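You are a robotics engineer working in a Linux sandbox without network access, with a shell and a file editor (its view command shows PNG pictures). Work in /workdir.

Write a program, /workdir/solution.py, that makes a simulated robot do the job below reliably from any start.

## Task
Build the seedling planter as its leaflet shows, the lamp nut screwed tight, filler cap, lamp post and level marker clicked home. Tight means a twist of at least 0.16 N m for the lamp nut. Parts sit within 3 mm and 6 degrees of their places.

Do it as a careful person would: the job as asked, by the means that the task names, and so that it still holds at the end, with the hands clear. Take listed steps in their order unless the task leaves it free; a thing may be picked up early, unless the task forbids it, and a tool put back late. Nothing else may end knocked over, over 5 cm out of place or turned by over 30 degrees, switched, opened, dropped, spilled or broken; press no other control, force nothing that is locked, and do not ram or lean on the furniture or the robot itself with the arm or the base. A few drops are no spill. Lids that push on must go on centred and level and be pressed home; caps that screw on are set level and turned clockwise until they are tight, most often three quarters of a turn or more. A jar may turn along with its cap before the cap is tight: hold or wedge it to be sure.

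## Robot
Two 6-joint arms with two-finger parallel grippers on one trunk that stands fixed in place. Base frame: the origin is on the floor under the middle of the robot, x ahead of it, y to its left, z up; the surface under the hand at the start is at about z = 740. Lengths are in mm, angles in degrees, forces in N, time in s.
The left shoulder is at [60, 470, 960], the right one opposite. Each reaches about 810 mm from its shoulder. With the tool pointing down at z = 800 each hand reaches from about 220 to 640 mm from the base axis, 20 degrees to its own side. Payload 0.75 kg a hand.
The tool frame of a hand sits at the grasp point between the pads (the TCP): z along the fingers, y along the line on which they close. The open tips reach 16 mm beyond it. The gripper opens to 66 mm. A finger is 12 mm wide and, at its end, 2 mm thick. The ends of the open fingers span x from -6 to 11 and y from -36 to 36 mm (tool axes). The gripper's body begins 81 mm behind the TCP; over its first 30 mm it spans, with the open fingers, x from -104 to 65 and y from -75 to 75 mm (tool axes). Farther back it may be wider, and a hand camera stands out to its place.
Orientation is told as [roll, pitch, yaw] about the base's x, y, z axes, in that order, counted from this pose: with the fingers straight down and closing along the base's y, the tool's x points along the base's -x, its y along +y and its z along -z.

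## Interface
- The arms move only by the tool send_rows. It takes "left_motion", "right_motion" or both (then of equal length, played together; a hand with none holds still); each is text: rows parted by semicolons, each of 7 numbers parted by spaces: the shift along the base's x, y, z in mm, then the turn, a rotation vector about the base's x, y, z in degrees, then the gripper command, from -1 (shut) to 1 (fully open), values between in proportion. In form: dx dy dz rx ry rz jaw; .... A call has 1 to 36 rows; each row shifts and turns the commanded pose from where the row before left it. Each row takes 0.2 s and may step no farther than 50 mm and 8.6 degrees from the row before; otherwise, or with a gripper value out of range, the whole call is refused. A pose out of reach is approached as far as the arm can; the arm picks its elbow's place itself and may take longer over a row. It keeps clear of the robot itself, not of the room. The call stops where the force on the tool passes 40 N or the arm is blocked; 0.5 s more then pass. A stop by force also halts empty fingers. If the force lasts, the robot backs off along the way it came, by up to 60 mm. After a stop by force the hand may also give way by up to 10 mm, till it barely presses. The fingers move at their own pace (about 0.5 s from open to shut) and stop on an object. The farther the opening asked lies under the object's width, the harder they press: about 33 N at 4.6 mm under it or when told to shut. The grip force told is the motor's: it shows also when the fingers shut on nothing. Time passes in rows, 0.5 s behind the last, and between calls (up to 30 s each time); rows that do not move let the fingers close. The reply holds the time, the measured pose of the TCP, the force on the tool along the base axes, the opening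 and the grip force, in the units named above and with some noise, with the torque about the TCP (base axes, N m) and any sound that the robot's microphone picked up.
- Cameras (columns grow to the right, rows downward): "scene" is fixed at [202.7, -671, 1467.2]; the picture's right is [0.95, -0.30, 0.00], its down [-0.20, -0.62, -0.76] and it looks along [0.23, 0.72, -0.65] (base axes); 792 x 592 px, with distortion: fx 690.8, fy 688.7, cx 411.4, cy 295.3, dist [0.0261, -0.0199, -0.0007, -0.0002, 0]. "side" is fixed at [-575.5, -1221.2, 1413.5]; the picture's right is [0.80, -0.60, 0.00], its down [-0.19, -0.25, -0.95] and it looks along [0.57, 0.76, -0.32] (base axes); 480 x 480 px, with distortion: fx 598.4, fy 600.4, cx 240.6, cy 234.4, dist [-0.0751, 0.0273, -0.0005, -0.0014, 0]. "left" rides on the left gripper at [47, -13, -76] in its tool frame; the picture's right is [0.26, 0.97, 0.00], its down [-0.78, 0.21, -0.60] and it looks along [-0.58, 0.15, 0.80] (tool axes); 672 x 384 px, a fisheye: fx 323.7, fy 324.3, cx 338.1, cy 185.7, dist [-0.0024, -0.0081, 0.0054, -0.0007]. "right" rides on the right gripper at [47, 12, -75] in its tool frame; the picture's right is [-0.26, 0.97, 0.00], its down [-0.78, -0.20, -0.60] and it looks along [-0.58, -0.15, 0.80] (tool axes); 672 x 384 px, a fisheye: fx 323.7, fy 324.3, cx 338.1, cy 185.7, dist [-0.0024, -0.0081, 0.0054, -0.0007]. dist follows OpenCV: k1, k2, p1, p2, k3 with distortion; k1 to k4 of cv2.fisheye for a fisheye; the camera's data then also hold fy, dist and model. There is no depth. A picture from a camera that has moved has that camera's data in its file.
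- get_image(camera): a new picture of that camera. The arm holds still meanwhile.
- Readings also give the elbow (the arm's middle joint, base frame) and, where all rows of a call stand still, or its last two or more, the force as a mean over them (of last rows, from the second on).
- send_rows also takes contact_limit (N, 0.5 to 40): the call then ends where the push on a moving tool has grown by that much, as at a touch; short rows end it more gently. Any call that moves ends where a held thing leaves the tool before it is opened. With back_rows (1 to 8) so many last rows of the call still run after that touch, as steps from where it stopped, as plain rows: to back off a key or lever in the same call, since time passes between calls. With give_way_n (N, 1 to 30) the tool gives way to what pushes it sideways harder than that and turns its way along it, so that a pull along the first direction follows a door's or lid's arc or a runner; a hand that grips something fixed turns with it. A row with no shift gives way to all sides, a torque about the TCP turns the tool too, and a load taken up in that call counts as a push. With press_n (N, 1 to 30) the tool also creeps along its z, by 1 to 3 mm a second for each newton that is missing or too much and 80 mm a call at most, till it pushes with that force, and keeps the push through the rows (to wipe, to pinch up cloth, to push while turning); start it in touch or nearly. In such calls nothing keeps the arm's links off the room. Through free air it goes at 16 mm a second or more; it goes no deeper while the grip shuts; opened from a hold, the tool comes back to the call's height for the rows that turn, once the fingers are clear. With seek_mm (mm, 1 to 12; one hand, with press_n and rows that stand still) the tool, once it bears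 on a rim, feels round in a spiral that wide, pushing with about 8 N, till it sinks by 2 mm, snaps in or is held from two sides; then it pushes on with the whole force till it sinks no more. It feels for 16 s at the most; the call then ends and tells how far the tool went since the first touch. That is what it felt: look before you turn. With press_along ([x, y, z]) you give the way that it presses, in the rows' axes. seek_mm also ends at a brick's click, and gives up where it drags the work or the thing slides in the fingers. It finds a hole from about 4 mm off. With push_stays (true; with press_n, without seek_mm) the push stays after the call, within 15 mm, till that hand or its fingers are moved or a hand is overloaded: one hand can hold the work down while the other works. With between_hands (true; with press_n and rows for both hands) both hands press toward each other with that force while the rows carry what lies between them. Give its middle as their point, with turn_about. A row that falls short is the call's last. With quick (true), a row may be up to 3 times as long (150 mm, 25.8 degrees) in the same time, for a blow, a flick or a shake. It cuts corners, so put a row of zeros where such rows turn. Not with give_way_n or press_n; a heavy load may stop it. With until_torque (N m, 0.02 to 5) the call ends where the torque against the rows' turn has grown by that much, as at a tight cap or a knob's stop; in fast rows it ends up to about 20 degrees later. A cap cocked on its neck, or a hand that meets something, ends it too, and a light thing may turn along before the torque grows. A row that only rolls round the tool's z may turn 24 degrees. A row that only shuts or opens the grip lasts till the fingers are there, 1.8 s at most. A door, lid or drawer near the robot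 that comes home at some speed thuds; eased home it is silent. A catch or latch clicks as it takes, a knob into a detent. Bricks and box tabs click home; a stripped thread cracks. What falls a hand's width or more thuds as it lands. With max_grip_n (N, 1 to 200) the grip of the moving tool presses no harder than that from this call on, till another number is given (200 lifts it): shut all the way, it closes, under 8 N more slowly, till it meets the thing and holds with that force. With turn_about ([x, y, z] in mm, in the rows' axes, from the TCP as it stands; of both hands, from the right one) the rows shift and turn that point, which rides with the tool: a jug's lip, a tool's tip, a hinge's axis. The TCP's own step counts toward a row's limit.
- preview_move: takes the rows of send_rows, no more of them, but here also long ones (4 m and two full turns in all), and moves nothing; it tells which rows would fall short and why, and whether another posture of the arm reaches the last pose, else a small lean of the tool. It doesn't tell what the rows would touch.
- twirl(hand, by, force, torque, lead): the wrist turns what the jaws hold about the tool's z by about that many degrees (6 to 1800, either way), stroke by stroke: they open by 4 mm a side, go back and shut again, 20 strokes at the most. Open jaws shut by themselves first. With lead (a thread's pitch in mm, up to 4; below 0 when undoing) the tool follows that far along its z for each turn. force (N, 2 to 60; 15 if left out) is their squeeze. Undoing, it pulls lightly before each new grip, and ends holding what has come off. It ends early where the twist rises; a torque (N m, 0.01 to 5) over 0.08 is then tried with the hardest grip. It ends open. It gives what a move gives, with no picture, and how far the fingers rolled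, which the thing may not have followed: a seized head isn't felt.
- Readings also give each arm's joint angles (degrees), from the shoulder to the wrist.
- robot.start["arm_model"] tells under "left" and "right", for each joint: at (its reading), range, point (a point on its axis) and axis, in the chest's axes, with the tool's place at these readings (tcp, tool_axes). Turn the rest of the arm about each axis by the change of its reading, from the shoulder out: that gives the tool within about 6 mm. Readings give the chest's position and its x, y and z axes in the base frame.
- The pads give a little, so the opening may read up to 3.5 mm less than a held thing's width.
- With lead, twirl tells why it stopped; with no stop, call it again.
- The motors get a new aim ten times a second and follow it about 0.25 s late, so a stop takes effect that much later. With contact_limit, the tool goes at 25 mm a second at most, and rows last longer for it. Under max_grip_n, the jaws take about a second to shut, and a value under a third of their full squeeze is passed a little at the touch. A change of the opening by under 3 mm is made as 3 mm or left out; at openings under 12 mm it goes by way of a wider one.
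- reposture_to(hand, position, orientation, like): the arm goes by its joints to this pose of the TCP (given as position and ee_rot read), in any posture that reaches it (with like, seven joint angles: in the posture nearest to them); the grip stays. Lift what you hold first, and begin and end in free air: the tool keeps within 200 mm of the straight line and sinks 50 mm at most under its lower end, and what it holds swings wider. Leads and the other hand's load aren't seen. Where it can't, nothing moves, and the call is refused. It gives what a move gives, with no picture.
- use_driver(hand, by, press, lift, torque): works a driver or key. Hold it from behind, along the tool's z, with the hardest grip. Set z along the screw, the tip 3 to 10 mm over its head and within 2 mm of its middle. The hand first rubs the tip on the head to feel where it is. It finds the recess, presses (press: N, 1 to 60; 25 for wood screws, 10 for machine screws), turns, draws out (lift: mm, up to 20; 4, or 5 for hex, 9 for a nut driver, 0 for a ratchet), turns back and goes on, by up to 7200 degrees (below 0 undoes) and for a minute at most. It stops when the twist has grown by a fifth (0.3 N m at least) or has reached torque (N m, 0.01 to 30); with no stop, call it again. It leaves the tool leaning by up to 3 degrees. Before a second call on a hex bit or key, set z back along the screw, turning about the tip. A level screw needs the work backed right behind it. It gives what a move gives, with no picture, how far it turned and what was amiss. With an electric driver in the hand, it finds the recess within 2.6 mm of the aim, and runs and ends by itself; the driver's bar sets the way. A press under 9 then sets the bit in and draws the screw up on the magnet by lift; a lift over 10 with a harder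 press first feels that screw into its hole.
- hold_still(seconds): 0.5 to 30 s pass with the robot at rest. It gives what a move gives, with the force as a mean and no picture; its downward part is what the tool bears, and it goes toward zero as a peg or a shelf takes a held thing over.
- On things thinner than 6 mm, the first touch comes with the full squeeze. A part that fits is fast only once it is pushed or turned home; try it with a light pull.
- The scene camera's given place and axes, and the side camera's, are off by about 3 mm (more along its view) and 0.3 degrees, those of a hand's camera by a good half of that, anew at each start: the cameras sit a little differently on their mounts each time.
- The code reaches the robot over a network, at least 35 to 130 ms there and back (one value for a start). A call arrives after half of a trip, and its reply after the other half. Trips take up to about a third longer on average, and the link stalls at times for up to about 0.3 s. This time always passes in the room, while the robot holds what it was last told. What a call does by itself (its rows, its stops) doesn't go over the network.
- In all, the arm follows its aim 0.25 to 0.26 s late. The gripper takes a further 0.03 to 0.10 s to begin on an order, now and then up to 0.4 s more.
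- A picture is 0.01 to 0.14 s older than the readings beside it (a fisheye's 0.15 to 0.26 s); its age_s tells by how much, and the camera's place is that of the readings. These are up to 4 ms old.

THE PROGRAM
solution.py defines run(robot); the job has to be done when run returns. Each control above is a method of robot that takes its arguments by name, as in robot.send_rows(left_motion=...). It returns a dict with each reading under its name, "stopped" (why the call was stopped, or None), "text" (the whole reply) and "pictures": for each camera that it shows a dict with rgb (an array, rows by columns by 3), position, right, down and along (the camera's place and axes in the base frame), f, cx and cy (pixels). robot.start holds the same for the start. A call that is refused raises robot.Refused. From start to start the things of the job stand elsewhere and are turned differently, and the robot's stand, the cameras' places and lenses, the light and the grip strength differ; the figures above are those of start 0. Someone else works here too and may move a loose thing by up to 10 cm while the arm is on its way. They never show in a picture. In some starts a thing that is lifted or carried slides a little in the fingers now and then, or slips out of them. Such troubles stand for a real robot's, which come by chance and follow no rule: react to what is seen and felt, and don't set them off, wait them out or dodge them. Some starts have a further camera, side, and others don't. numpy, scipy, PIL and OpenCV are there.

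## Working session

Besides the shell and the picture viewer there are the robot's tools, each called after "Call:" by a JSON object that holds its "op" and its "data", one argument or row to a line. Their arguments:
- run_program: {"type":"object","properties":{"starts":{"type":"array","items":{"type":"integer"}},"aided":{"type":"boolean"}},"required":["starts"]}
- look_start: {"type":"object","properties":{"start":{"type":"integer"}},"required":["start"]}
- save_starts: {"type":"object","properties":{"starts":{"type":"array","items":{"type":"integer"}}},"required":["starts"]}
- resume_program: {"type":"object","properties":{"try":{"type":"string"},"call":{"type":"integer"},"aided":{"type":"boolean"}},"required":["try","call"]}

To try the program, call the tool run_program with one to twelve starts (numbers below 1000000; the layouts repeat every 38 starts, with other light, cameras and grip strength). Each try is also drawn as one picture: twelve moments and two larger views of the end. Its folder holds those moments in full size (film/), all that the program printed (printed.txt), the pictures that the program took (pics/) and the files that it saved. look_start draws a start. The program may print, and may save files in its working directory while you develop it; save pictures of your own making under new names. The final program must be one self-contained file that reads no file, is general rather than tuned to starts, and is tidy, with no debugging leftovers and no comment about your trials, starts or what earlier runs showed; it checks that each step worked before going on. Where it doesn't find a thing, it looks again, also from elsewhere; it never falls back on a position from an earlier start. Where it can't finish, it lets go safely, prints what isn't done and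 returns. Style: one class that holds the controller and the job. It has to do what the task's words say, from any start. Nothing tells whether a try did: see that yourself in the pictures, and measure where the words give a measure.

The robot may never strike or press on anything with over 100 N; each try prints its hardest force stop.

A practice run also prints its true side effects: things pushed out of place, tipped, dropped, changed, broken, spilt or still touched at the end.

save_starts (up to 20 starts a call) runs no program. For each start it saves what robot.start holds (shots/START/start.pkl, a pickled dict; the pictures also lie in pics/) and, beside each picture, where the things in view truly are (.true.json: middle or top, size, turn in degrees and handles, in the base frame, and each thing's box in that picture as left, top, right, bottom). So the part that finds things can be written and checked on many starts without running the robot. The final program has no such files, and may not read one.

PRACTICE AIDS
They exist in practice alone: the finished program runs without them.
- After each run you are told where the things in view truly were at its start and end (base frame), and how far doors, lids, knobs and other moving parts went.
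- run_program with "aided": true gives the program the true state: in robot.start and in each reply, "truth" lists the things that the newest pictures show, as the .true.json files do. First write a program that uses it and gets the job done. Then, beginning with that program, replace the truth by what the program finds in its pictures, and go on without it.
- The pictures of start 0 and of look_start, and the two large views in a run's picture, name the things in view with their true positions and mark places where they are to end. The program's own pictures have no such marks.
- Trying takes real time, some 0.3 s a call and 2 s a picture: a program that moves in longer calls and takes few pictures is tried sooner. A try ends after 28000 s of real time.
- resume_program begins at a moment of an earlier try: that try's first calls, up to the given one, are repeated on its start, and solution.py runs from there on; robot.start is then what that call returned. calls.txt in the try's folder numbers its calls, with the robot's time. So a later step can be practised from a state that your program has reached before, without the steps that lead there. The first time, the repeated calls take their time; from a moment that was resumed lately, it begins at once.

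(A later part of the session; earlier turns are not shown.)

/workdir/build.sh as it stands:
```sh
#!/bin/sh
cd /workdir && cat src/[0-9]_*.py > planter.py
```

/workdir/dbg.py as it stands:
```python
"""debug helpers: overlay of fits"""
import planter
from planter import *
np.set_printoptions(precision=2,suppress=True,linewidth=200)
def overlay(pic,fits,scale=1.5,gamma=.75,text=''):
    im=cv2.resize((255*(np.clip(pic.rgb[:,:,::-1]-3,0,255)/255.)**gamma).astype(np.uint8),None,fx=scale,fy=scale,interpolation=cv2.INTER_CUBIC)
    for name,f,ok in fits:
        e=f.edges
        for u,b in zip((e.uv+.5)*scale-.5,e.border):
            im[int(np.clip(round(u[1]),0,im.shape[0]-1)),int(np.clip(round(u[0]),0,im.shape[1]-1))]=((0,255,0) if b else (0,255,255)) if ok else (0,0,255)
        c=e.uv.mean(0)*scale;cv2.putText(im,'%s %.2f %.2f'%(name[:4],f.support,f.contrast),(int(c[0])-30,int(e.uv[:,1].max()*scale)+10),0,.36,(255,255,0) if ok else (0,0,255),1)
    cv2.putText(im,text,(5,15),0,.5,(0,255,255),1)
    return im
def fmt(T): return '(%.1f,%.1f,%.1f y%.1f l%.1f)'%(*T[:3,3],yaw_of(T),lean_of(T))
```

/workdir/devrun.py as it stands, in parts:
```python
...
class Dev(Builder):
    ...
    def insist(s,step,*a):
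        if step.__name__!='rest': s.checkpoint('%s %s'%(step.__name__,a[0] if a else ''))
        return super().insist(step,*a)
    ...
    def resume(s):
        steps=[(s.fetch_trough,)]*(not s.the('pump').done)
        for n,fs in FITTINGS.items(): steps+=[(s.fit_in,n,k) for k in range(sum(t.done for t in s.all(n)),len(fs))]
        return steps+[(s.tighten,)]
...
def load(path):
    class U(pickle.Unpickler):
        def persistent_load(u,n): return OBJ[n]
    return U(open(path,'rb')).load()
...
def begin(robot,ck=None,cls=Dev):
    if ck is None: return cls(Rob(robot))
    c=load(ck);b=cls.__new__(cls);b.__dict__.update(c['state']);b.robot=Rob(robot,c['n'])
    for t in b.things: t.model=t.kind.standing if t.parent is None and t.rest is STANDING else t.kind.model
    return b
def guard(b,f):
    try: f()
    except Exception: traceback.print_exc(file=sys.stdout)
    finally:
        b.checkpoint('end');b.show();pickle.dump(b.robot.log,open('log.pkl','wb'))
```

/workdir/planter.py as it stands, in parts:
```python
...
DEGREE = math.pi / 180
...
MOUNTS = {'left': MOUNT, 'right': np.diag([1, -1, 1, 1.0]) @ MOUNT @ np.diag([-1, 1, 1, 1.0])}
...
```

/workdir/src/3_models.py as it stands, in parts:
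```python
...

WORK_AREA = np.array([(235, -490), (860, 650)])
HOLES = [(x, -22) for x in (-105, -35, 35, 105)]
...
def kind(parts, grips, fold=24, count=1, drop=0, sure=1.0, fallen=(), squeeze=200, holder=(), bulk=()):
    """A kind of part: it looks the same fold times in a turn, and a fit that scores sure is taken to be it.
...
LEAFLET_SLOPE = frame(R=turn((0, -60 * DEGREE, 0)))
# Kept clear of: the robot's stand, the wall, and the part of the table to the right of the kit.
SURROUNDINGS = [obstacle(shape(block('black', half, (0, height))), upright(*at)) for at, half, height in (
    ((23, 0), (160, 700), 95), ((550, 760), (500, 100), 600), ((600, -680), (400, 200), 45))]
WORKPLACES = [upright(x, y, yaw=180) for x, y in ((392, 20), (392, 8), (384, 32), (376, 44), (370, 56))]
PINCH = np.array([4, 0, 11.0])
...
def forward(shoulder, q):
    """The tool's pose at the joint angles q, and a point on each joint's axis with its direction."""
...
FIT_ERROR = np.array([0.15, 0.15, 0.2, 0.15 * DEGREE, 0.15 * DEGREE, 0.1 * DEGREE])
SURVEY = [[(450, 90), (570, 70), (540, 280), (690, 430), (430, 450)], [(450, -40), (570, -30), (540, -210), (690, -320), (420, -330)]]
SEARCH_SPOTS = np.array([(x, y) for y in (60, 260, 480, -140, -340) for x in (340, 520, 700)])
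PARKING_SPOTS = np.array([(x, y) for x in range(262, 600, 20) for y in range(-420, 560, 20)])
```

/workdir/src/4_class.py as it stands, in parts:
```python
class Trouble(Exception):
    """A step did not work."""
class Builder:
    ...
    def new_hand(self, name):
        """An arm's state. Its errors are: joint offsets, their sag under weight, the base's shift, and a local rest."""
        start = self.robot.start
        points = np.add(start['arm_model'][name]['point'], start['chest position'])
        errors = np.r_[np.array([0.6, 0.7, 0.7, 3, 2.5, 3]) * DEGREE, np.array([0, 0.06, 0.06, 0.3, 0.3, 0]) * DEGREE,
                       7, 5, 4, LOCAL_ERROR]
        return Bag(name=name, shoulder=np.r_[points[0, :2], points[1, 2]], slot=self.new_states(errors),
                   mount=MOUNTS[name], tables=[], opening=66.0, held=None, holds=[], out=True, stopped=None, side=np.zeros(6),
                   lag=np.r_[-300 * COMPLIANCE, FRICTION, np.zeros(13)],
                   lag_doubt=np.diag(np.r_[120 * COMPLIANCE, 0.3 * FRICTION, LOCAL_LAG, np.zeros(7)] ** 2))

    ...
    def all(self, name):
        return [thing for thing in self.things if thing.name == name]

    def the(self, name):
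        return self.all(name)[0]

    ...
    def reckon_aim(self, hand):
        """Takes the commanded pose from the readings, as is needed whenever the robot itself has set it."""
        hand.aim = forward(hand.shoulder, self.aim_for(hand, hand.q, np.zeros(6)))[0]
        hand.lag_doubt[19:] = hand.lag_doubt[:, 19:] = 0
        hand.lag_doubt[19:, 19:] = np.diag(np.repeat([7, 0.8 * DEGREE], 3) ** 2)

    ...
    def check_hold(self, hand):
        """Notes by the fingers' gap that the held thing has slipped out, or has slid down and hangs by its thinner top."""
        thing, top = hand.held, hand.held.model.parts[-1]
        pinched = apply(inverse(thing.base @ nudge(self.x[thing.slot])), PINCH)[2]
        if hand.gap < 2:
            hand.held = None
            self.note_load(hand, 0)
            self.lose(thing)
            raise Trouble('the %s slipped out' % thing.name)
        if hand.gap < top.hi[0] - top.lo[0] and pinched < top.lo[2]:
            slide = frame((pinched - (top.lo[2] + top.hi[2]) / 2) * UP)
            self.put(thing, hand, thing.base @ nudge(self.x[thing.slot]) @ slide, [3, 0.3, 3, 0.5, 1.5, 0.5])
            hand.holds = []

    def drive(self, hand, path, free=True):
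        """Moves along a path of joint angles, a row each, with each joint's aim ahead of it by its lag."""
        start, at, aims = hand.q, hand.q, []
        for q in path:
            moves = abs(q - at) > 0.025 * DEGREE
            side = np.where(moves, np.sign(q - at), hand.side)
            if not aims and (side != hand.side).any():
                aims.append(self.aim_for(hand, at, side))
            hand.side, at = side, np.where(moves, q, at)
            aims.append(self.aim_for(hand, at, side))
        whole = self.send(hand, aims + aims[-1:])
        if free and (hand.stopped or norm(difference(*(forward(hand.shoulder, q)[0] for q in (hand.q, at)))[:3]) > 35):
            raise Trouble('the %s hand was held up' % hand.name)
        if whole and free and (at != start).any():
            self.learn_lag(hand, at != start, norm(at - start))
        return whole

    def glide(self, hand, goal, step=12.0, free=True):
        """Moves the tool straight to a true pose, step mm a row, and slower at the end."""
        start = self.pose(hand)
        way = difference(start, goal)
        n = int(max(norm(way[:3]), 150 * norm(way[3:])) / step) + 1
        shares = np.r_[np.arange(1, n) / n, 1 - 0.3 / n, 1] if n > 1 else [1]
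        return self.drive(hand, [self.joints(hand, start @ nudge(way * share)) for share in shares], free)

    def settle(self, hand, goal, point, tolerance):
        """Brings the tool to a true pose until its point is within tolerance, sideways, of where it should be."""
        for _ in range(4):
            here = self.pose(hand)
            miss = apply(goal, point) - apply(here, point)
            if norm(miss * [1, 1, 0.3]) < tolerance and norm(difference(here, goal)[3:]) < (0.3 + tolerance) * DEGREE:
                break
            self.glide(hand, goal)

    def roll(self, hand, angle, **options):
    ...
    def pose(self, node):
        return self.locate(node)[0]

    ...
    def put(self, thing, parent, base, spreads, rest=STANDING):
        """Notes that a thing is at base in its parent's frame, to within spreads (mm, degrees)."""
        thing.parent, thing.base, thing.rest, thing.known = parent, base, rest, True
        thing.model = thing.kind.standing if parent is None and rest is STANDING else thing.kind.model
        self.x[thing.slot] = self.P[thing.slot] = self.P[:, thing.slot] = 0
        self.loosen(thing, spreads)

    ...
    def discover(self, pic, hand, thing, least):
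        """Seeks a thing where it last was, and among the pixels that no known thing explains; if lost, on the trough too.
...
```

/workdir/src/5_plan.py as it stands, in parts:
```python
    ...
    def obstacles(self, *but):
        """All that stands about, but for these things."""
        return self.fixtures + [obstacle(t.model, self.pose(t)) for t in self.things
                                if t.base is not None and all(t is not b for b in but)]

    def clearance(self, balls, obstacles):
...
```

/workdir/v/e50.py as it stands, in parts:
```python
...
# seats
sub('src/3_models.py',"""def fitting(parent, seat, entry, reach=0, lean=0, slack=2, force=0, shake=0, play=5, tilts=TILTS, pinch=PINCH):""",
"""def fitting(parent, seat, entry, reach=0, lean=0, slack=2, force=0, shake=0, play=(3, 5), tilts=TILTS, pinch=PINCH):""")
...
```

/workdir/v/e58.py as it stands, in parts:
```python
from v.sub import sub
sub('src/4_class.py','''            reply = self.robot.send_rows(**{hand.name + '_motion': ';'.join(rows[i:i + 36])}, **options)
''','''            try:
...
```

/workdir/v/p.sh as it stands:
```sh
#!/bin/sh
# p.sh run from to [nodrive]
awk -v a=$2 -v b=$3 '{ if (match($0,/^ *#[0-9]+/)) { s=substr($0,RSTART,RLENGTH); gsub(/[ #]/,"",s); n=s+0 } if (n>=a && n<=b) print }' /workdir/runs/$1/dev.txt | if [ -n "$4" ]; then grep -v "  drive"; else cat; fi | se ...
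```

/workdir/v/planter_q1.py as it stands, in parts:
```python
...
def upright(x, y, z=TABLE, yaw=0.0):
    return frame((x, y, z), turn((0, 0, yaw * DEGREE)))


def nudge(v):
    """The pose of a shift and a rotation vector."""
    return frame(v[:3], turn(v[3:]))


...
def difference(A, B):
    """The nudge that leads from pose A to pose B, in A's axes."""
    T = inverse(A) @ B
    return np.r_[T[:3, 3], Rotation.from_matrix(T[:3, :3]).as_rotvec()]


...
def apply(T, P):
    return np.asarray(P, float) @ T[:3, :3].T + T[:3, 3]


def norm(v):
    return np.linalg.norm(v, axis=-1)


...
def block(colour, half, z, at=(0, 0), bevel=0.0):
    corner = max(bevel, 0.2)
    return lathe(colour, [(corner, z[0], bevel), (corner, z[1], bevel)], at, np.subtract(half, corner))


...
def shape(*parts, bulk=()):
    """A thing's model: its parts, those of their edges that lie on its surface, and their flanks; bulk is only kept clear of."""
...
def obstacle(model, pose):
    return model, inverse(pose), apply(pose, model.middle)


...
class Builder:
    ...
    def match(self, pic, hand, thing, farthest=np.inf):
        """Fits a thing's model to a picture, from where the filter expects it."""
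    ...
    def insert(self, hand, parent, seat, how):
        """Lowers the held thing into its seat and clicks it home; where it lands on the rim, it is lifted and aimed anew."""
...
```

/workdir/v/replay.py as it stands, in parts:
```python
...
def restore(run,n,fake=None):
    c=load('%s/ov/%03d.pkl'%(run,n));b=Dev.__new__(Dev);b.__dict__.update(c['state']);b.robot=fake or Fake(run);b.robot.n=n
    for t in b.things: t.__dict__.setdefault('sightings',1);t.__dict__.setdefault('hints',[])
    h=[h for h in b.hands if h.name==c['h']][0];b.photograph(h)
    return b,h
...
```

View /workdir/v/a.png

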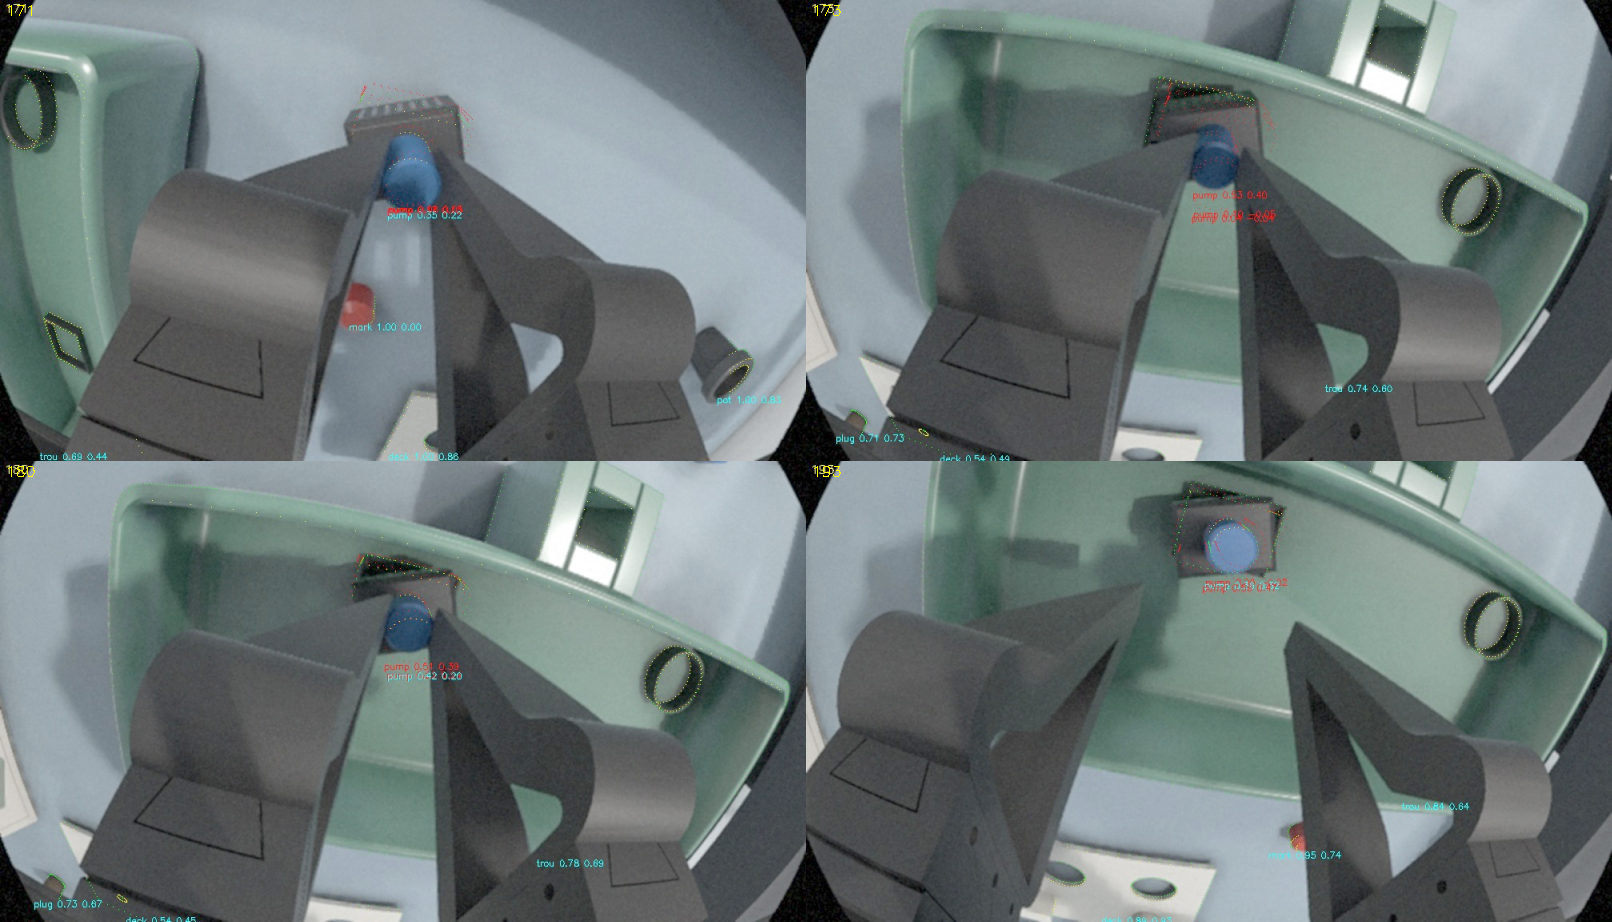

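```bash
cd /workdir && W=170 v/p.sh 040_start95 169 250 | grep "drive l\|send_rows\|grip" | sed 's/mv \[[^]]*\] //' | cut -c1-150; python - <<'EOF'
import pickle
L=pickle.load(open('/workdir/runs/040_start95/log.pkl','rb'))
for l in L:
    if l['n'] in(170,213): print(l['kw'],l['r']['text'][:900])
EOF
```

```text
#169 grip 0 gap 33.0 F 29.6
 #170 send_rows STOP stopped in row 5 (left hand): the held thing left the tool; the commanded pose is now the measured one []
#170 drive l 3 err [-0.02 0.24 -0.3 0.02 0.02 -0.14] tcp [0.8 -1.1 -0.6] C F[-1.0, -0.5, -0.7] gap 12.6
#172 drive l 21 err [0.03 -0.96 1.97 -0.78 -1.05 0.42] tcp [-3.2 0.5 -0.1] 
#174 drive l 4 err [-0.09 -0.91 -0.02 -0.12 -0.26 -0.13] tcp [1.3 -3.3 10.2] 
#175 drive l 1 err [0.07 -0.83 -0.21 -0.1 0.34 0.32] tcp [1.7 -1.4 9.9] 
#176 drive l 1 err [0.01 -0.93 0.07 0.01 -0.18 -0.08] tcp [1.9 -1.9 9.7] 
#177 drive l 1 err [-0.02 -0.56 -0.71 0.07 0.47 0.02] tcp [2.2 -2.7 9.8] 
#178 drive l 1 err [0.01 -0.65 -0.45 -0.08 0. 0.03] tcp [2.5 -3.1 9.7] 
#179 drive l 12 err [-0.06 -2.3 -0.31 -0.31 0.1 -0.11] tcp [3.5 -6.6 26.5] C F[-17.0, 18.4, 19.3] gap 12.6
#181 drive l 2 err [0.09 0.23 -0.25 0.03 -0.02 0.3] tcp [1.2 0.2 -1.1] 
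#183 drive l 4 err [-0.06 -0.45 -0.69 -0.49 0.53 0.25] tcp [0.1 -3.4 8.9] 
#184 drive l 1 err [-0.03 -0.44 -0.68 -0.49 0.51 0.28] tcp [0.3 -3.2 8.7] 
#185 drive l 1 err [-0.03 -0.42 -0.67 -0.4 0.53 0.15] tcp [0.4 -2.9 8.4] 
#186 drive l 1 err [0. -0.43 -0.49 -0.43 0.37 0.24] tcp [0.5 -2.5 7.5] 
#187 drive l 1 err [-0.02 -0.4 -0.31 -0.26 0.24 0.01] tcp [0.4 -1.9 6.1] 
#188 drive l 12 err [0.33 0.4 -1.82 0.3 1.11 -0.33] tcp [5.6 0. 5.2] C F[-14.5, 17.5, 22.4] gap 12.6
#190 drive l 4 err [0.25 -0.11 -1.04 0.4 0.8 -0.25] tcp [4.5 0.6 6.4] C F[12.8, -14.7, 6.1] gap 12.6
#191 grip 43 gap 42.5 F 0.1
#192 drive l 5 err [0.38 1.06 1.1 0.83 0.04 -0.24] tcp [0.1 9.9 -17.6] C F[-2.5, 1.8, -7.8] gap 42.5
#194 drive l 14 err [-0.03 -0.22 3.42 1.68 -2.31 -1.63] tcp [1.8 6.8 -14.2] 
#196 drive l 15 err [0.36 2.07 -0.35 0.24 0.41 0.02] tcp [-0.4 6.4 -19.9] 
#198 drive l 4 err [0.24 0.11 0.38 0.46 -0.11 -0.14] tcp [1.5 3.9 -3.5] 
#200 drive l 4 err [0.18 1.82 -0.74 0.18 0.3 -0.2] tcp [-0. 3.3 -15.3] 
#201 drive l 3 err [-0.14 2.03 -0.9 0.35 0.57 -0.31] tcp [-3.3 2.3 -17.1] 
#202 drive l 3 err [0.21 0.35 -0.56 -0.17 0.61 0.13] tcp [1.1 1. -0.9] 
#203 drive l 1 err [0.03 0.2 -0.4 0.2 0.42 -0.17] tcp [0.5 0.4 -0.3] 
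#204 grip 0 gap 33.0 F 29.0
#205 drive l 5 err [-0.05 -0.22 0.63 0.33 -0.44 -0.16] tcp [-0.4 1.3 -1.2] C F[-0.9, 2.1, -8.0] gap 33.0
#207 drive l 4 err [0.09 1.73 -0.16 0.07 -0.02 -0.41] tcp [-2.1 3.9 -17.4] 
#209 drive l 4 err [0.01 0.01 -0.04 0.16 0.01 -0.26] tcp [0.5 0.3 0.1] 
#210 drive l 12 err [-0. -0.04 -0.44 0.01 -0.11 -0.15] tcp [2. -2. 3.] C F[-0.7, -0.2, 15.8] gap 33.0
#212 drive l 4 err [0.1 -0.21 -0.5 -0.14 0.24 -0.05] tcp [2.2 -1.6 5.] C F[-5.6, 8.0, 17.0] gap 33.0
 #213 send_rows ["left hand out of reach, approached as far as the arm can: row 1 (row 1: the arm can't take that pose from this posture; short by 0.0
#213 grip 43 gap 42.8 F 0.1
#214 drive l 5 err [0.09 -0.84 6.58 -1.23 -6.33 2.01] tcp [-7.1 7.8 -23.2] C F[14.1, -15.8, -5.4] gap 42.8
#216 drive l 17 err [1.13 -1.57 6.84 0.07 -6.51 1.03] tcp [-10.6 7. -28.] 
#225 grip 0 gap 6.8 F 29.2
#238 grip 17 gap 16.7 F 0.1
#243 drive l 4 err [-0.04 1.45 2.22 -0.02 -3.85 0.19] tcp [-2.4 0.6 -24.7] 
#245 drive l 1 err [0.06 2.94 -0.36 -0.05 -0.93 0.16] tcp [-3.7 1.7 -25.2] 
#246 drive l 1 err [0.08 1.28 -1.09 -0.22 0.54 -0.01] tcp [0.1 -0.1 -6.6] 
#247 drive l 1 err [0.07 0.9 -0.97 -0.13 0.45 0.23] tcp [1.1 -0.2 -3.7] 
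#248 drive l 1 err [0.04 0.83 -0.9 -0.08 0.37 0.29] tcp [1.2 -0.3 -3.4] 
#249 drive l 1 err [-0.01 0.54 -0.37 0.06 -0.26 0.21] tcp [1.2 -0.3 -3.4] 
#250 drive l 1 err [0. 0.25 0.22 -0.07 -0.29 0.19] tcp [-1.1 0.2 -3.3] 
{'left_motion': '4.0320 -5.8272 13.3956 -1.5760 -1.2612 0.0724 -1.0000;-0.3813 0.4261 10.9728 0.0012 0.0154 -0.0028 -1.0000;-0.2650 0.2962 7.6807 0.0007 0.0106 -0.0022 -1.0000;-0.1134 0.1268 3.2917 0.0003 0.0045 -0.0010 -1.0000;0.0000 0.0000 0.0000 0.0000 0.0000 0.0000 -1.0000'} time_s: 336.0
left_position: [272.0, 153.7, 788.1]
left_ee_rot: [-0.5, 9.4, 5.6]
left_contact_force: [-1.0, -0.5, -0.7]
left_ft_torque: [-0.04, 0.02, -0.01]
left_finger_gap: 12.6
left_grip_force: 29.3
left_joint angles: [51.9, 26.7, 0.0, 109.4, 10.9, 49.2, 49.9]
left_elbow: [176.1, 321.8, 1200.7]
right_position: [288.8, -423.8, 988.7]
right_ee_rot: [0.2, -0.5, 1.0]
right_contact_force: [0.8, 0.1, -1.0]
right_ft_torque: [-0.04, 0.02, -0.03]
right_finger_gap: 66.0
right_grip_force: 0.0
right_joint angles: [11.3, -22.5, 0.0, 126.3, 0.2, 75.7, 10.2]
right_elbow: [1.1, -482.2, 1260.0]
left joints allow a turn about the tool's z of: [220.0, -120.0]
chest position: [-0.0, 0.0, 959.8]
chest axes: [[1.0, 0.0, 0.0], [0.0, 1.0, 0.0], [0.0, 0.0, 1.0]]
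stopped in row 5 (left hand): the held thing left the tool; the commanded pose is now the measured one
{'left_motion': '0.0000 -0.0000 0.0000 0.0000 -0.0000 -0.0000 0.3030;0.0000 0.0000 0.0000 0.0000 0.0000 0.0000 0.3030;0.0000 0.0000 0.0000 0.0000 0.0000 0.0000 0.3030', 'max_grip_n': 200} time_s: 406.3
left_position: [445.2, -3.4, 770.5]
left_ee_rot: [-0.7, 17.9, 90.7]
left_contact_force: [-8.1, 7.6, -0.5]
left_mean force: [-7.4, 8.19, 0.26]
left_ft_torque: [-0.26, -0.16, 0.07]
left_finger_gap: 42.8
left_grip_force: 0.1
left_joint angles: [47.2, 56.9, 0.0, 55.3, 14.0, 54.7, 131.1]
left_elbow: [253.0, 262.0, 1074.0]
left hand out of reach, approached as far as the arm can: row 1 (row 1: the arm can't take that pose from this posture; short by 0.0 mm and 3.0 degrees)
right_position: [288.8, -423.7, 988.8]
right_ee_rot: [0.3, -0.5, 1.0]
right_contact_force: [-0.2, 0.8, 0.2]
right_mean force: [0.04, -0.14, 0.11]
right_ft_torque: [0.01, -0.03, -0.01]
right_finger_gap: 66.0
right_grip_force: 0.0
right_joint angles: [11.2, -22.5, 0.0, 126.3, 0.2, 75.7, 10.2]
right_elbow: [1.1, -482.2, 1260.0]
left joints allow a turn about the tool's z of: [300.0, -40.0]
chest position: [-0.0, 0
```

```bash
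cd /workdir && cat > v/t51.py <<'EOF'
import glob,re,sys,numpy as np
E={'long':[],'short':[],'one':[]}
for f in sorted(glob.glob('/workdir/runs/0[34][0789]*/dev.txt')):
    for l in open(f):
        m=re.match(r'#(\d+) +drive (\w) (\d+) mv.*tcp \[([^]]*)\] *$',l)
        if m:
            e=np.array(m.group(4).split(),float);n=int(m.group(3))
            E['long' if n>=8 else 'one' if n==1 else 'short'].append((np.linalg.norm(e),f.split('/')[-2],m.group(1),e))
for k,v in E.items():
    a=np.array([x[0] for x in v]);print(k,len(a),np.percentile(a,[50,90,99,99.7]).round(1),[(t,int((a>t).sum())) for t in(4,6,8,12)])
    print('   ',' '.join('%s#%s%s'%(x[1][-9:].replace('start',''),x[2],x[3].round(0)) for x in v if x[0]>6.5 and '95' not in x[1])[:2500])
EOF
python v/t51.py
```

```text
long 1771 [ 2.2  4.5  7.8 14.1] [(4, 250), (6, 50), (8, 18), (12, 6)]
    8_59#292[ -2.  -0. -10.] 8_63#124[ 2. -2.  6.] 8_63#252[ -2.  -0. -12.] 8_63#380[1. 2. 6.] 8_63#507[-0.  1.  7.] 8_64#100[ 0. -0. -7.] 8_72#527[-3. -0.  7.] 8_73#98[-1. -1. -8.] 8_73#450[-1. -1.  7.] 8_73#496[ 0. -1. 11.] 8_74#96[-1. -1. -7.] 8_74#118[ 2. -3.  8.] 8_74#483[-0.  0.  7.] 8_75#188[-2. -4.  5.] 8_75#482[-0. -0.  7.] 8_75#565[-0.  0. 11.] 8_77#23[ 0. -1.  7.] 8_77#551[-1. -1.  9.] 8_78#502[-2. -1.  9.] _101#19[ 0.  1. -8.] _101#87[-3. -5. -4.] _102#113[-2. -0. -7.] 0_91#517[ 1. -1.  6.] 0_92#19[ 0. -0. -7.] 0_93#465[ 2. -1.  7.] 0_93#546[-3.  0.  9.] 0_94#14[1. 2. 7.] 0_94#560[ 1.  1. 11.] 0_97#252[-3.  1. -9.] 0_97#510[3. 2. 6.] 0_98#21[-0.  1. -6.] 0_98#159[-0.  2. -6.] 0_99#219[-5.  1. -5.] 0_99#514[-0. -1. 16.]
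short 1947 [1.6 3.8 6.8 9.7] [(4, 167), (6, 30), (8, 11), (12, 5)]
    8_63#74[3. 4. 5.] 8_71#377[ 1. -1.  6.] 8_71#378[2. 0. 6.] 8_71#636[  0.  -1. -10.] 8_72#362[-3.  1. -6.] 8_73#464[-0. -0. -7.] 8_75#575[ 1. -1. -9.] _102#19[ 2. -1. -7.] _102#376[6. 1. 6.] _102#662[-2.  1. -6.] 0_93#76[-3. -4. -5.] 0_93#140[-1.  2. -7.] 0_96#189[-1. -0. -7.] 0_98#174[-0.  1. -7.]
one 2172 [1.4 3.1 6.2 9.2] [(4, 105), (6, 24), (8, 10), (12, 1)]
    8_72#288[-6.  2. -7.] 8_72#289[-4.  0. -8.] 8_75#114[-1.  1. -6.] 8_75#163[-0. -6.  5.] 0_97#492[-6. -1. -4.] 0_98#175[-1.  2. -7.] 0_98#176[-2.  2. -6.] 0_98#177[-2.  2. -6.]
```

```bash
cd /workdir && cat > v/e59.py <<'EOF'
from v.sub import sub
sub('src/3_models.py','WORK_AREA = np.array([(235, -490), (860, 650)])','WORK_AREA = np.array([(190, -490), (860, 650)])')
sub('src/3_models.py','''# Kept clear of: the robot's stand, the wall, and the part of the table to the right of the kit.
SURROUNDINGS = [obstacle(shape(block('black', half, (0, height))), upright(*at)) for at, half, height in (
    ((23, 0), (160, 700), 95), ((550, 760), (500, 100), 600), ((600, -680), (400, 200), 45))]
''','''# Kept clear of: the robot's stand, the wall, and the strip of the table that begins to the right of the kit.
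SURROUNDINGS = [obstacle(shape(block('black', half, (0, height))), upright(*at))
                for at, half, height in (((23, 0), (160, 700), 95), ((550, 760), (500, 100), 600))]
STRIP = shape(block('black', (400, 200), (0, 45), (600, -245)))
''')
sub('src/3_models.py','''SURVEY = [[(450, 90), (570, 70), (540, 280), (690, 430), (430, 450)], [(450, -40), (570, -30), (540, -210), (690, -320), (420, -330)]]
''','''SURVEY = [[(450, 90), (570, 70), (540, 280), (690, 430), (430, 450)],
          [(450, -40), (570, -30), (540, -210), (690, -320), (420, -330)]]
''')
sub('src/3_models.py','''PARKING_SPOTS = np.array([(x, y) for x in range(262, 600, 20) for y in range(-420, 560, 20)])
''','''# Nothing is set down by the narrow gap between the robot's stand and the trough's workplace.
PARKING_SPOTS = np.array([(x, y) for x in range(262, 600, 20) for y in range(-420, 560, 20) if x > 290 or abs(y) > 130])
''')
sub('src/5_plan.py','''        return self.fixtures + [obstacle(t.model, self.pose(t)) for t in self.things
                                if t.base is not None and all(t is not b for b in but)]
''','''        placed = [(t, self.pose(t)) for t in self.things if t.base is not None]
        strip = obstacle(STRIP, upright(0, min([-435] + [pose[1, 3] for _, pose in placed])))
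        return [*self.fixtures, strip, *(obstacle(t.model, pose) for t, pose in placed if all(t is not b for b in but))]
'''.replace('placed','poses'))
sub('src/4_class.py','''            self.put(thing, hand, thing.base @ nudge(self.x[thing.slot]) @ slide, [3, 0.3, 3, 0.5, 1.5, 0.5])
            hand.holds = []
''','''            self.put(thing, hand, thing.base @ nudge(self.x[thing.slot]) @ slide, [3, 0.3, 3, 0.5, 1.5, 10])
            hand.holds = []
            raise Trouble('the %s has slid down in the fingers' % thing.name)
''')
sub('src/4_class.py','''        if free and (hand.stopped or norm(difference(*(forward(hand.shoulder, q)[0] for q in (hand.q, at)))[:3]) > 35):
            raise Trouble('the %s hand was held up' % hand.name)
''','''        off = norm(difference(*(forward(hand.shoulder, q)[0] for q in (hand.q, at)))[:3])
        if free and len(path) > 7:
            # Where one long move after another ends far off, the commanded pose is not what it is taken to be.
            hand.astray = hand.astray + 1 if off > 9 else 0
            if hand.astray > 1:
                self.reckon_aim(hand)
        if free and (hand.stopped or off > 35):
            raise Trouble('the %s hand was held up' % hand.name)
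''')
sub('src/4_class.py','''        """Brings the tool to a true pose until its point is within tolerance, sideways, of where it should be."""
        for _ in range(4):
            here = self.pose(hand)
            miss = apply(goal, point) - apply(here, point)
            if norm(miss * [1, 1, 0.3]) < tolerance and norm(difference(here, goal)[3:]) < (0.3 + tolerance) * DEGREE:
                break
            self.glide(hand, goal)
''','''        """Brings the tool to a true pose until its point is within tolerance, sideways, of its place or rests on something."""
        for attempt in range(4):
            here = self.pose(hand)
            miss = apply(goal, point) - apply(here, point)
            near = norm(miss * [1, 1, 0.3]) < tolerance and norm(difference(here, goal)[3:]) < (0.3 + tolerance) * DEGREE
            if near or attempt and miss[2] < -7:
                break
            self.glide(hand, goal)
''')
sub('src/4_class.py','''mount=MOUNTS[name], tables=[], opening=66.0, held=None, holds=[], out=True, stopped=None, side=np.zeros(6),
                   lag=np.r_''','''mount=MOUNTS[name], tables=[], opening=66.0, held=None, holds=[], out=True, stopped=None, astray=0,
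                   side=np.zeros(6), lag=np.r_''')
EOF
PYTHONPATH=. python v/e59.py && ./build.sh && cat v/resurvey.py; cat > v/t52.py <<'EOF'
import sys;sys.path.insert(0,'/workdir')
from v.replay import *
for run,name,ns in(('040_start92','marker',(230,232,234,236,238)),('040_start101','cap',(208,210,212,214))):
    for n in ns:
        b,h=restore('/workdir/runs/'+run,n);t=b.the(name);t.known=False;t.lost=True
        b.discover(b.pic,h,t,t.kind.sure)
        print(run,n,t.known,fmt(b.pose(t)),'%.2f'%t.seen,np.round(t.hints[-1:]))
EOF
OMP_NUM_THREADS=1 python v/t52.py
```

```text
"""replay the looks of the survey (and find_all) offline: python v/resurvey.py runs..."""
import sys;sys.path.insert(0,'/workdir')
from v.replay import *
from multiprocessing import Pool
NAMES={'planter trough':'trough','water pump':'pump','level float':'float','planter deck':'deck','net pot':'pot','seedling plug':'plug','grow dome':'dome'}
class Quiet(Builder):
    def absorb(s,h,t,f):
        super().absorb(h,t,f);s.abs.append((t.name,f.score,f.share))
def one(run):
    F=Fake(run);c=load(run+'/ck_000.pkl');b=Quiet.__new__(Quiet)
    old=c['state'];start={'arm_model':{h.name:{'point':[[*h.shoulder[:2],0],[0,0,h.shoulder[2]]]} for h in old['hands']},'chest position':[0,0,0]}
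    first=next(l['r'] for l in F.log.values() if 'left_position' in l['r'])
    F.start={**first,**start};b.__init__(F)
    for h,o in zip(b.hands,old['hands']): h.q=h.looked=o.q;h.gap=o.gap
    end=int(os.environ.get('END',0)) or min(int(os.path.basename(f)[3:-4]) for f in glob.glob(run+'/ck_*.pkl') if 'ck_000' not in f)
    truth={};log=[];t0=time.process_time();mounted=set();b.abs=[]
    for n in sorted(F.log):
        if n>end: break
        l=F.log[n];F.n=n
        for t in l['r'].get('truth') or []:
            if t['name'] in NAMES: truth[NAMES[t['name']],tuple(t['centre'][:2])]=t['centre']
        if l['name']!='get_image': b.read(l['r']);continue
        h=[h for h in b.hands if h.name==l['kw']['camera']][0]
        if h.name not in mounted: mounted.add(h.name);h.mount=fit_mount(b.photograph(h),h.mount,h.gap);continue
        was=[(t.known,b.pose(t)[:2,3] if t.base is not None else None) for t in b.things];b.abs=[];b.look(h)
        for t,(k,p) in zip(b.things,was):
            if k and (not t.known or norm(b.pose(t)[:2,3]-p)>42): log.append('%d:-%s(%.0f,%.0f)'%(n,t.name,*p))
        if os.environ.get('V'): print(n,h.name,' '.join('%s%.2f/%.1f'%a for a in b.abs),'|',' '.join('+%s(%.0f,%.0f)'%(t.name,*b.pose(t)[:2,3]) for t,(k,p) in zip(b.things,was) if t.known and not k),(b.x[h.slot][:6]/DEGREE).round(1),b.x[h.slot][12:15].round(0))
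    errs=[];bad=[]
    for t in b.things:
        if t.known and t.name in('pump','float','pot','plug','dome'):
            e=min([b.pose(t)[:2,3]-np.array(c[:2]) for (nm,_),c in truth.items() if nm==t.name] or [np.zeros(2)],key=norm);errs.append(e)
            if norm(e)>28: bad.append('%s(%.0f,%.0f)'%(t.name,*b.pose(t)[:2,3]))
    nut=b.the('nut')
    if nut.known and not(280<b.pose(nut)[0,3]<600 and -330<b.pose(nut)[1,3]<-100): bad.append('nut(%.0f,%.0f)'%tuple(b.pose(nut)[:2,3]))
    errs=np.array(errs).reshape(-1,2)
    return '%s cpu %.0f err %s sd %s missing %s BAD %s %s'%(run[5:],time.process_time()-t0,errs.mean(0).round(0),errs.std(0).round(0),[t.name for t in b.things if not t.known],bad,' '.join(log))
if __name__=='__main__':
    with Pool(int(os.environ.get('J',os.cpu_count()))) as p:
        for r in p.imap(one,sys.argv[1:]): print(r.replace("BAD []","").replace("missing []","").replace("'",""),flush=True)
040_start92 230 False (262.0,-178.0,740.4 y0.2 l0.0) 0.00 [[ 227. -231.  748.]]
040_start92 232 True (227.1,-231.3,740.0 y0.0 l0.0) 1.31 []
040_start92 234 False (262.0,-178.0,740.0 y0.2 l0.0) 0.00 [[ 228. -231.  747.]]
040_start92 236 True (225.0,-228.5,738.1 y0.5 l10.6) 1.39 []
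040_start92 238 True (225.9,-231.6,740.0 y-0.0 l0.0) 1.25 []
040_start101 208 True (205.5,-114.9,739.4 y0.0 l2.6) 1.22 []
040_start101 210 True (205.1,-115.4,740.0 y0.0 l0.0) 1.20 []
040_start101 212 True (205.7,-115.2,740.0 y0.0 l0.0) 1.35 []
040_start101 214 False (262.5,-100.1,740.0 y-0.2 l0.0) 0.00 []
```

```bash
cd /workdir && (OMP_NUM_THREADS=1 timeout 560 python v/resurvey.py runs/040_start* runs/038_start7* 2>&1 | cut -c1-200)
```

```text
040_start100 cpu 6 err [0. 1.] sd [2. 2.]   
040_start101 cpu 7 err [ 2. 12.] sd [5. 2.] missing [post]  
040_start102 cpu 5 err [-3.  1.] sd [1. 2.] missing [dome, dome]  
040_start91 cpu 6 err [-1. -0.] sd [1. 1.] missing [dome]  
040_start92 cpu 6 err [ 3. -4.] sd [3. 2.] missing [nut]  11:-nut(534,-227) 22:-nut(748,351)
040_start93 cpu 7 err [ 8. -1.] sd [2. 2.]   
040_start94 cpu 7 err [ 3. -3.] sd [2. 2.]   
040_start95 cpu 6 err [-1.  1.] sd [1. 1.]   
040_start96 cpu 5 err [ 3. 12.] sd [5. 3.]   
040_start97 cpu 8 err [0. 6.] sd [3. 2.]   
040_start98 cpu 6 err [  6. -16.] sd [9. 4.]   
040_start99 cpu 6 err [5. 0.] sd [1. 1.] missing [dome]  
038_start71 cpu 6 err [-8. -2.] sd [1. 1.]   
038_start72 cpu 6 err [ 4. -2.] sd [2. 2.]   
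038_start73 cpu 5 err [1. 1.] sd [1. 1.]   
038_start74 cpu 6 err [4. 6.] sd [4. 2.]   
038_start75 cpu 6 err [-5.  3.] sd [2. 1.]   11:-dome(351,-281)
038_start76 cpu 6 err [-3. -1.] sd [1. 2.]   
038_start77 cpu 6 err [-6. -0.] sd [2. 2.]   
038_start78 cpu 5 err [ 3. -2.] sd [2. 2.]   
```

```bash
cd /workdir && sed -n 80,120p devrun.py; ls runs/040_start101/ck_* runs/040_start92/ck_* | xargs -n1 basename | tr '\n' ' '
```

```text
OBJ={**{'k:'+n:k for n,k in KINDS.items()},**{'m:'+n:k.model for n,k in KINDS.items()},**{'s:'+n:k.standing for n,k in KINDS.items()},'bare':KINDS['post'].model,'holder':shape(HOLDER),'leaf':LEAFLET.model,'standing':STANDING,'grain':np.zeros((384,672,2),np.float32)}
NAMED={id(o):n for n,o in OBJ.items()}
def load(path):
    class U(pickle.Unpickler):
        def persistent_load(u,n): return OBJ[n]
    return U(open(path,'rb')).load()
T0=time.time()
def begin(robot,ck=None,cls=Dev):
    if ck is None: return cls(Rob(robot))
    c=load(ck);b=cls.__new__(cls);b.__dict__.update(c['state']);b.robot=Rob(robot,c['n'])
    for t in b.things: t.model=t.kind.standing if t.parent is None and t.rest is STANDING else t.kind.model
    return b
def guard(b,f):
    try: f()
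    except Exception: traceback.print_exc(file=sys.stdout)
    finally:
        b.checkpoint('end');b.show();pickle.dump(b.robot.log,open('log.pkl','wb'))
ck_000.pkl ck_026.pkl ck_044.pkl ck_114.pkl ck_136.pkl ck_156.pkl ck_173.pkl ck_198.pkl ck_251.pkl ck_000.pkl ck_026.pkl ck_060.pkl ck_172.pkl ck_190.pkl ck_208.pkl ck_227.pkl ck_273.pkl 
```

```bash
cd /workdir && sed -i "s/^    for t in b.things: t.model=t.kind.standing if t.parent is None and t.rest is STANDING else t.kind.model/&\n    for h in b.hands: h.__dict__.setdefault('astray',0)/" devrun.py && cat > v/mkres.sh <<'EOF'
#!/bin/sh
# mkres.sh run ck nsteps : writes a resuming solution.py
cat > /workdir/solution.py <<EOT
import sys;sys.path.insert(0,'/workdir')
from devrun import *
def run(robot):
    out=sys.stdout;sys.stdout=open('dev.txt','w')
    try:
        b=begin(robot,'/workdir/runs/$1/ck_$2.pkl')
        def go():
            for st in b.resume()[:$3]: b.insist(*st)
            print('The steps are done')
        guard(b,go)
    finally:
        sys.stdout.close();sys.stdout=out
        print(''.join(l[:100] for l in open('dev.txt') if l.startswith(('Trouble','The ','Not done','Traceback')))[-500:])
EOT
EOF
chmod +x v/mkres.sh; v/mkres.sh 040_start101 198 1; (OMP_NUM_THREADS=1 nohup python v/dry.py > v/dry.out 2>&1 &) ; echo started
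```

```text
started
```

Call:
{"op": "resume_program", "data": {
  "try": "040_start101",
  "call": 198,
  "aided": true
}}

```text
start 101: the program ran to its end; ended at 434 s after 31 calls; force stops 0; side effects: none; picture: runs/041_start101/film.png
truly, at the start (base frame, mm): planter trough middle [583.0, 47.0, 771.0], turned -98.0 degrees; water pump middle [366.0, 60.0, 765.0], turned -109.0 degrees; level float middle [436.0, 63.0, 782.0], turned -100.0 degrees; planter deck middle [557.0, 292.0, 757.0], turned 1.0 degrees; net pot middle [343.0, 330.0, 760.0], turned -106.0 degrees; seedling plug middle [327.0, 470.0, 770.0], turned -102.0 degrees; grow dome middle [304.0, -288.0, 760.0], turned -80.0 degrees; net pot middle [455.0, 408.0, 760.0], turned -82.0 degrees; seedling plug middle [465.0, 467.0, 770.0], turned -62.0 degrees; grow dome middle [448.0, -375.0, 760.0], turned -100.0 degrees; net pot middle [567.0, 395.0, 760.0], turned -85.0 degrees; seedling plug middle [534.0, 481.0, 770.0], turned 17.0 degrees; grow dome middle [595.0, -382.0, 760.0], turned -63.0 degrees; net pot middle [656.0, 405.0, 760.0], turned -91.0 degrees; seedling plug middle [620.0, 474.0, 770.0], turned 87.0 degrees; grow dome middle [673.0, -396.0, 760.0], turned -114.0 degrees
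truly, at the end (base frame, mm): planter trough middle [397.0, -7.0, 771.0], turned 180.0 degrees; water pump middle [442.0, -18.0, 771.0], turned 0.0 degrees; level float middle [292.0, -18.0, 788.0], turned -99.0 degrees; planter deck middle [397.0, 10.0, 813.0], turned 180.0 degrees; net pot middle [343.0, 330.0, 760.0], turned -106.0 degrees; seedling plug middle [327.0, 470.0, 770.0], turned -102.0 degrees; grow dome middle [304.0, -288.0, 760.0], turned -80.0 degrees; net pot middle [455.0, 408.0, 760.0], turned -82.0 degrees; seedling plug middle [465.0, 467.0, 770.0], turned -62.0 degrees; grow dome middle [448.0, -375.0, 760.0], turned -100.0 degrees; net pot middle [567.0, 395.0, 760.0], turned -85.0 degrees; seedling plug middle [534.0, 481.0, 770.0], turned 17.0 degrees; grow dome middle [595.0, -382.0, 760.0], turned -63.0 degrees; net pot middle [656.0, 405.0, 760.0], turned -91.0 degrees; seedling plug middle [620.0, 474.0, 770.0], turned 87.0 degrees; grow dome middle [673.0, -396.0, 760.0], turned -114.0 degrees
Trouble: the cap was missed.
The steps are done
```

```bash
cd /workdir && W=200 v/p.sh 041_start101 198 240 | sed 's/mv \[[^]]*\] err \[[^]]*\]//' | cut -c1-160; v/mkres.sh 040_start95 161 3
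```

```text
#198 CHECKPOINT fit_in cap t=375 real 426
#198 PICK cap (262.8,-100.2,739.7 y-0.2 l0.0) right cost 0.7 tilt 20 [53. 35. 15. 23. 45. 62.]
#199 drive r 31  tcp [-0.3 1.3 0.3] 
#200 look r cap[1.00/0.89/44] d=[-0.2 0.1 0. -0. 0. 0.]
#201 drive r 4  tcp [-0.4 -0. -2.] 
#202 drive r 4  tcp [-1.1 -1.1 -2.3] 
#203 drive r 1  tcp [0.3 -0.2 0.5] 
#204 grip 0 gap 0.0 F 25.7
#205 grip 51 gap 51.2 F 0.1
#206 drive r 5  tcp [-0.3 -1. 0.4] C F[-2.2, -1.1, -9.1] gap 51.2
Trouble: the cap was missed.
#207 drive r 9  tcp [0.7 0.1 1.] 
#208 look r cap[0.89/0.77/44] d=[-57.3 -15.1 -0.1 0.6 2. 0.2] +cap(205,-115)[0.89/0.77/44]
#208 PICK cap (205.3,-115.1,739.9 y0.0 l2.1) right cost 0.8 tilt 22 [60. 34. 17. 19. 52. -137.]
#209 drive r 29  tcp [1. -0.5 0.6] 
#210 look r cap[0.98/0.48/58] d=[0.2 0.2 -0.5 0. -0.6 0.]
#211 drive r 4  tcp [-1.1 0.1 -0.7] 
#212 drive r 4  tcp [-0. 0.9 -0.5] 
#213 drive r 1  tcp [0.7 0.1 0.4] 
#214 grip 0 gap 31.7 F 33.1
#215 drive r 3  tcp [-0.2 -0.7 -1.5] C F[4.9, 8.5, -8.6] gap 31.7
#216 look r cap[1.00/0.39/36] d=[-0.1 -0.1 0.2 -0.2 0.1 -0.]
#217 drive r 21  tcp [-0.3 1.4 1.8] 
#218 look r cap[] d=[-0.6 -0.6 0.6 -0.1 0. -0.] deck[1.00/0.82/148] d=[-0.1 0.9 -0. 0. 0. 0.1]
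#219 drive r 4  tcp [-1. -0.2 -5.9] 
#220 drive r 1  tcp [-0.7 -0.1 -4.3] 
#221 drive r 1  tcp [-0.4 0.3 2.1] 
#222 drive r 12  tcp [0.5 1.6 3.6] C F[-18.4, -17.6, -0.4] gap 31.7
#223 look r cap[] d=[-0.1 0.2 0.1 0. 0. 0.] deck[1.00/0.95/84] d=[0.2 0.4 0. 0. 0. -0.]
#223 miss cap [0.2 -0.7 3.9 0. -0.1 -0.]
#224 drive r 4  tcp [0.6 1.5 6.2] C F[-3.7, -1.7, 6.5] gap 31.7
 #225 send_rows ['heard: snap']
#225 drive r 1  tcp [4. 4.8 14.9] C F[17.4, 18.7, 13.1] gap 31.7
#226 drive r 1  tcp [0. 0. 0.1] C F[-3.2, -1.6, 5.9] gap 31.7
#227 grip 42 gap 41.6 F 0.1
#228 drive r 5  tcp [-0.3 -0.7 -2.6] C F[9.8, 10.0, -5.5] gap 41.6
#229 look r cap[1.00/0.90/58] d=[0.3 0.2 -0.1 0.1 0. 0.1] deck[1.00/0.95/141] d=[0.1 0.2 -0. 0. 0. 0.1]
#229 miss cap [0.2 0.1 -0.1 0.1 0. -0.]
The steps are done
#229 CHECKPOINT end t=434 real 528
trough(400.4,21.9,739.9 y-179.2 l0.1); deck(400.6,22.0,795.8 y-179.4 l0.1); head(523.8,-285.1,740.3 y172.1 l0.2); post(693.8,-280.1,739.9 y89.7 l0.0); pump(446.
left off [-0.72 0.74 -0.83 5.16 -1.47 2.33] sag [0. -0.01 -0.05 0.39 -0.08 0.] shift [-10.98 3.99 0.07] lag [-0.08 -0.15 -0.08 -0.66 -0.25 -0.3 0.15 1.25 0.42 0
right off [-0.68 -0.52 0.49 4.81 1.6 0.22] sag [0. 0.01 -0.09 -0.13 -0.04 0.] shift [16.18 2.2 -0.56] lag [-0.08 -0.16 -0.04 -0.57 -0.24 -0.3 0.09 1.27 0.44 0.0
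```

Call:
{"op": "resume_program", "data": {
  "try": "040_start95",
  "call": 161,
  "aided": true
}}

```text
start 95: the program ran to its end; ended at 430 s after 60 calls; force stops 0; side effects: none; picture: runs/042_start95/film.png
truly, at the start (base frame, mm): planter trough middle [578.0, 39.0, 771.0], turned -92.0 degrees; water pump middle [398.0, 142.0, 765.0], turned -86.0 degrees; level float middle [419.0, 59.0, 782.0], turned -76.0 degrees; planter deck middle [533.0, 267.0, 757.0], turned 2.0 degrees; net pot middle [327.0, 390.0, 760.0], turned -125.0 degrees; seedling plug middle [448.0, 513.0, 770.0], turned -71.0 degrees; grow dome middle [321.0, -284.0, 760.0], turned -117.0 degrees; net pot middle [516.0, 387.0, 760.0], turned -110.0 degrees; seedling plug middle [520.0, 503.0, 770.0], turned -61.0 degrees; grow dome middle [414.0, -363.0, 760.0], turned -102.0 degrees; net pot middle [588.0, 408.0, 760.0], turned -95.0 degrees; seedling plug middle [596.0, 510.0, 770.0], turned 6.0 degrees; grow dome middle [570.0, -410.0, 760.0], turned -89.0 degrees; net pot middle [693.0, 436.0, 760.0], turned -91.0 degrees; seedling plug middle [755.0, 361.0, 770.0], turned 26.0 degrees; grow dome middle [741.0, -374.0, 760.0], turned -84.0 degrees
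truly, at the end (base frame, mm): planter trough middle [398.0, 1.0, 771.0], turned -180.0 degrees; water pump middle [444.0, -8.0, 771.0], turned 0.0 degrees; level float middle [294.0, -12.0, 788.0], turned -77.0 degrees; planter deck middle [533.0, 267.0, 757.0], turned 2.0 degrees; net pot middle [327.0, 390.0, 760.0], turned -125.0 degrees; seedling plug middle [448.0, 513.0, 770.0], turned -71.0 degrees; grow dome middle [321.0, -284.0, 760.0], turned -117.0 degrees; net pot middle [516.0, 387.0, 760.0], turned -110.0 degrees; seedling plug middle [520.0, 503.0, 770.0], turned -61.0 degrees; grow dome middle [414.0, -363.0, 760.0], turned -102.0 degrees; net pot middle [588.0, 408.0, 760.0], turned -95.0 degrees; seedling plug middle [596.0, 510.0, 770.0], turned 6.0 degrees; grow dome middle [570.0, -410.0, 760.0], turned -89.0 degrees; net pot middle [693.0, 436.0, 760.0], turned -91.0 degrees; seedling plug middle [755.0, 361.0, 770.0], turned 26.0 degrees; grow dome middle [741.0, -374.0, 760.0], turned -84.0 degrees
Trouble: the pump has slid down in the fingers.
The steps are done
```

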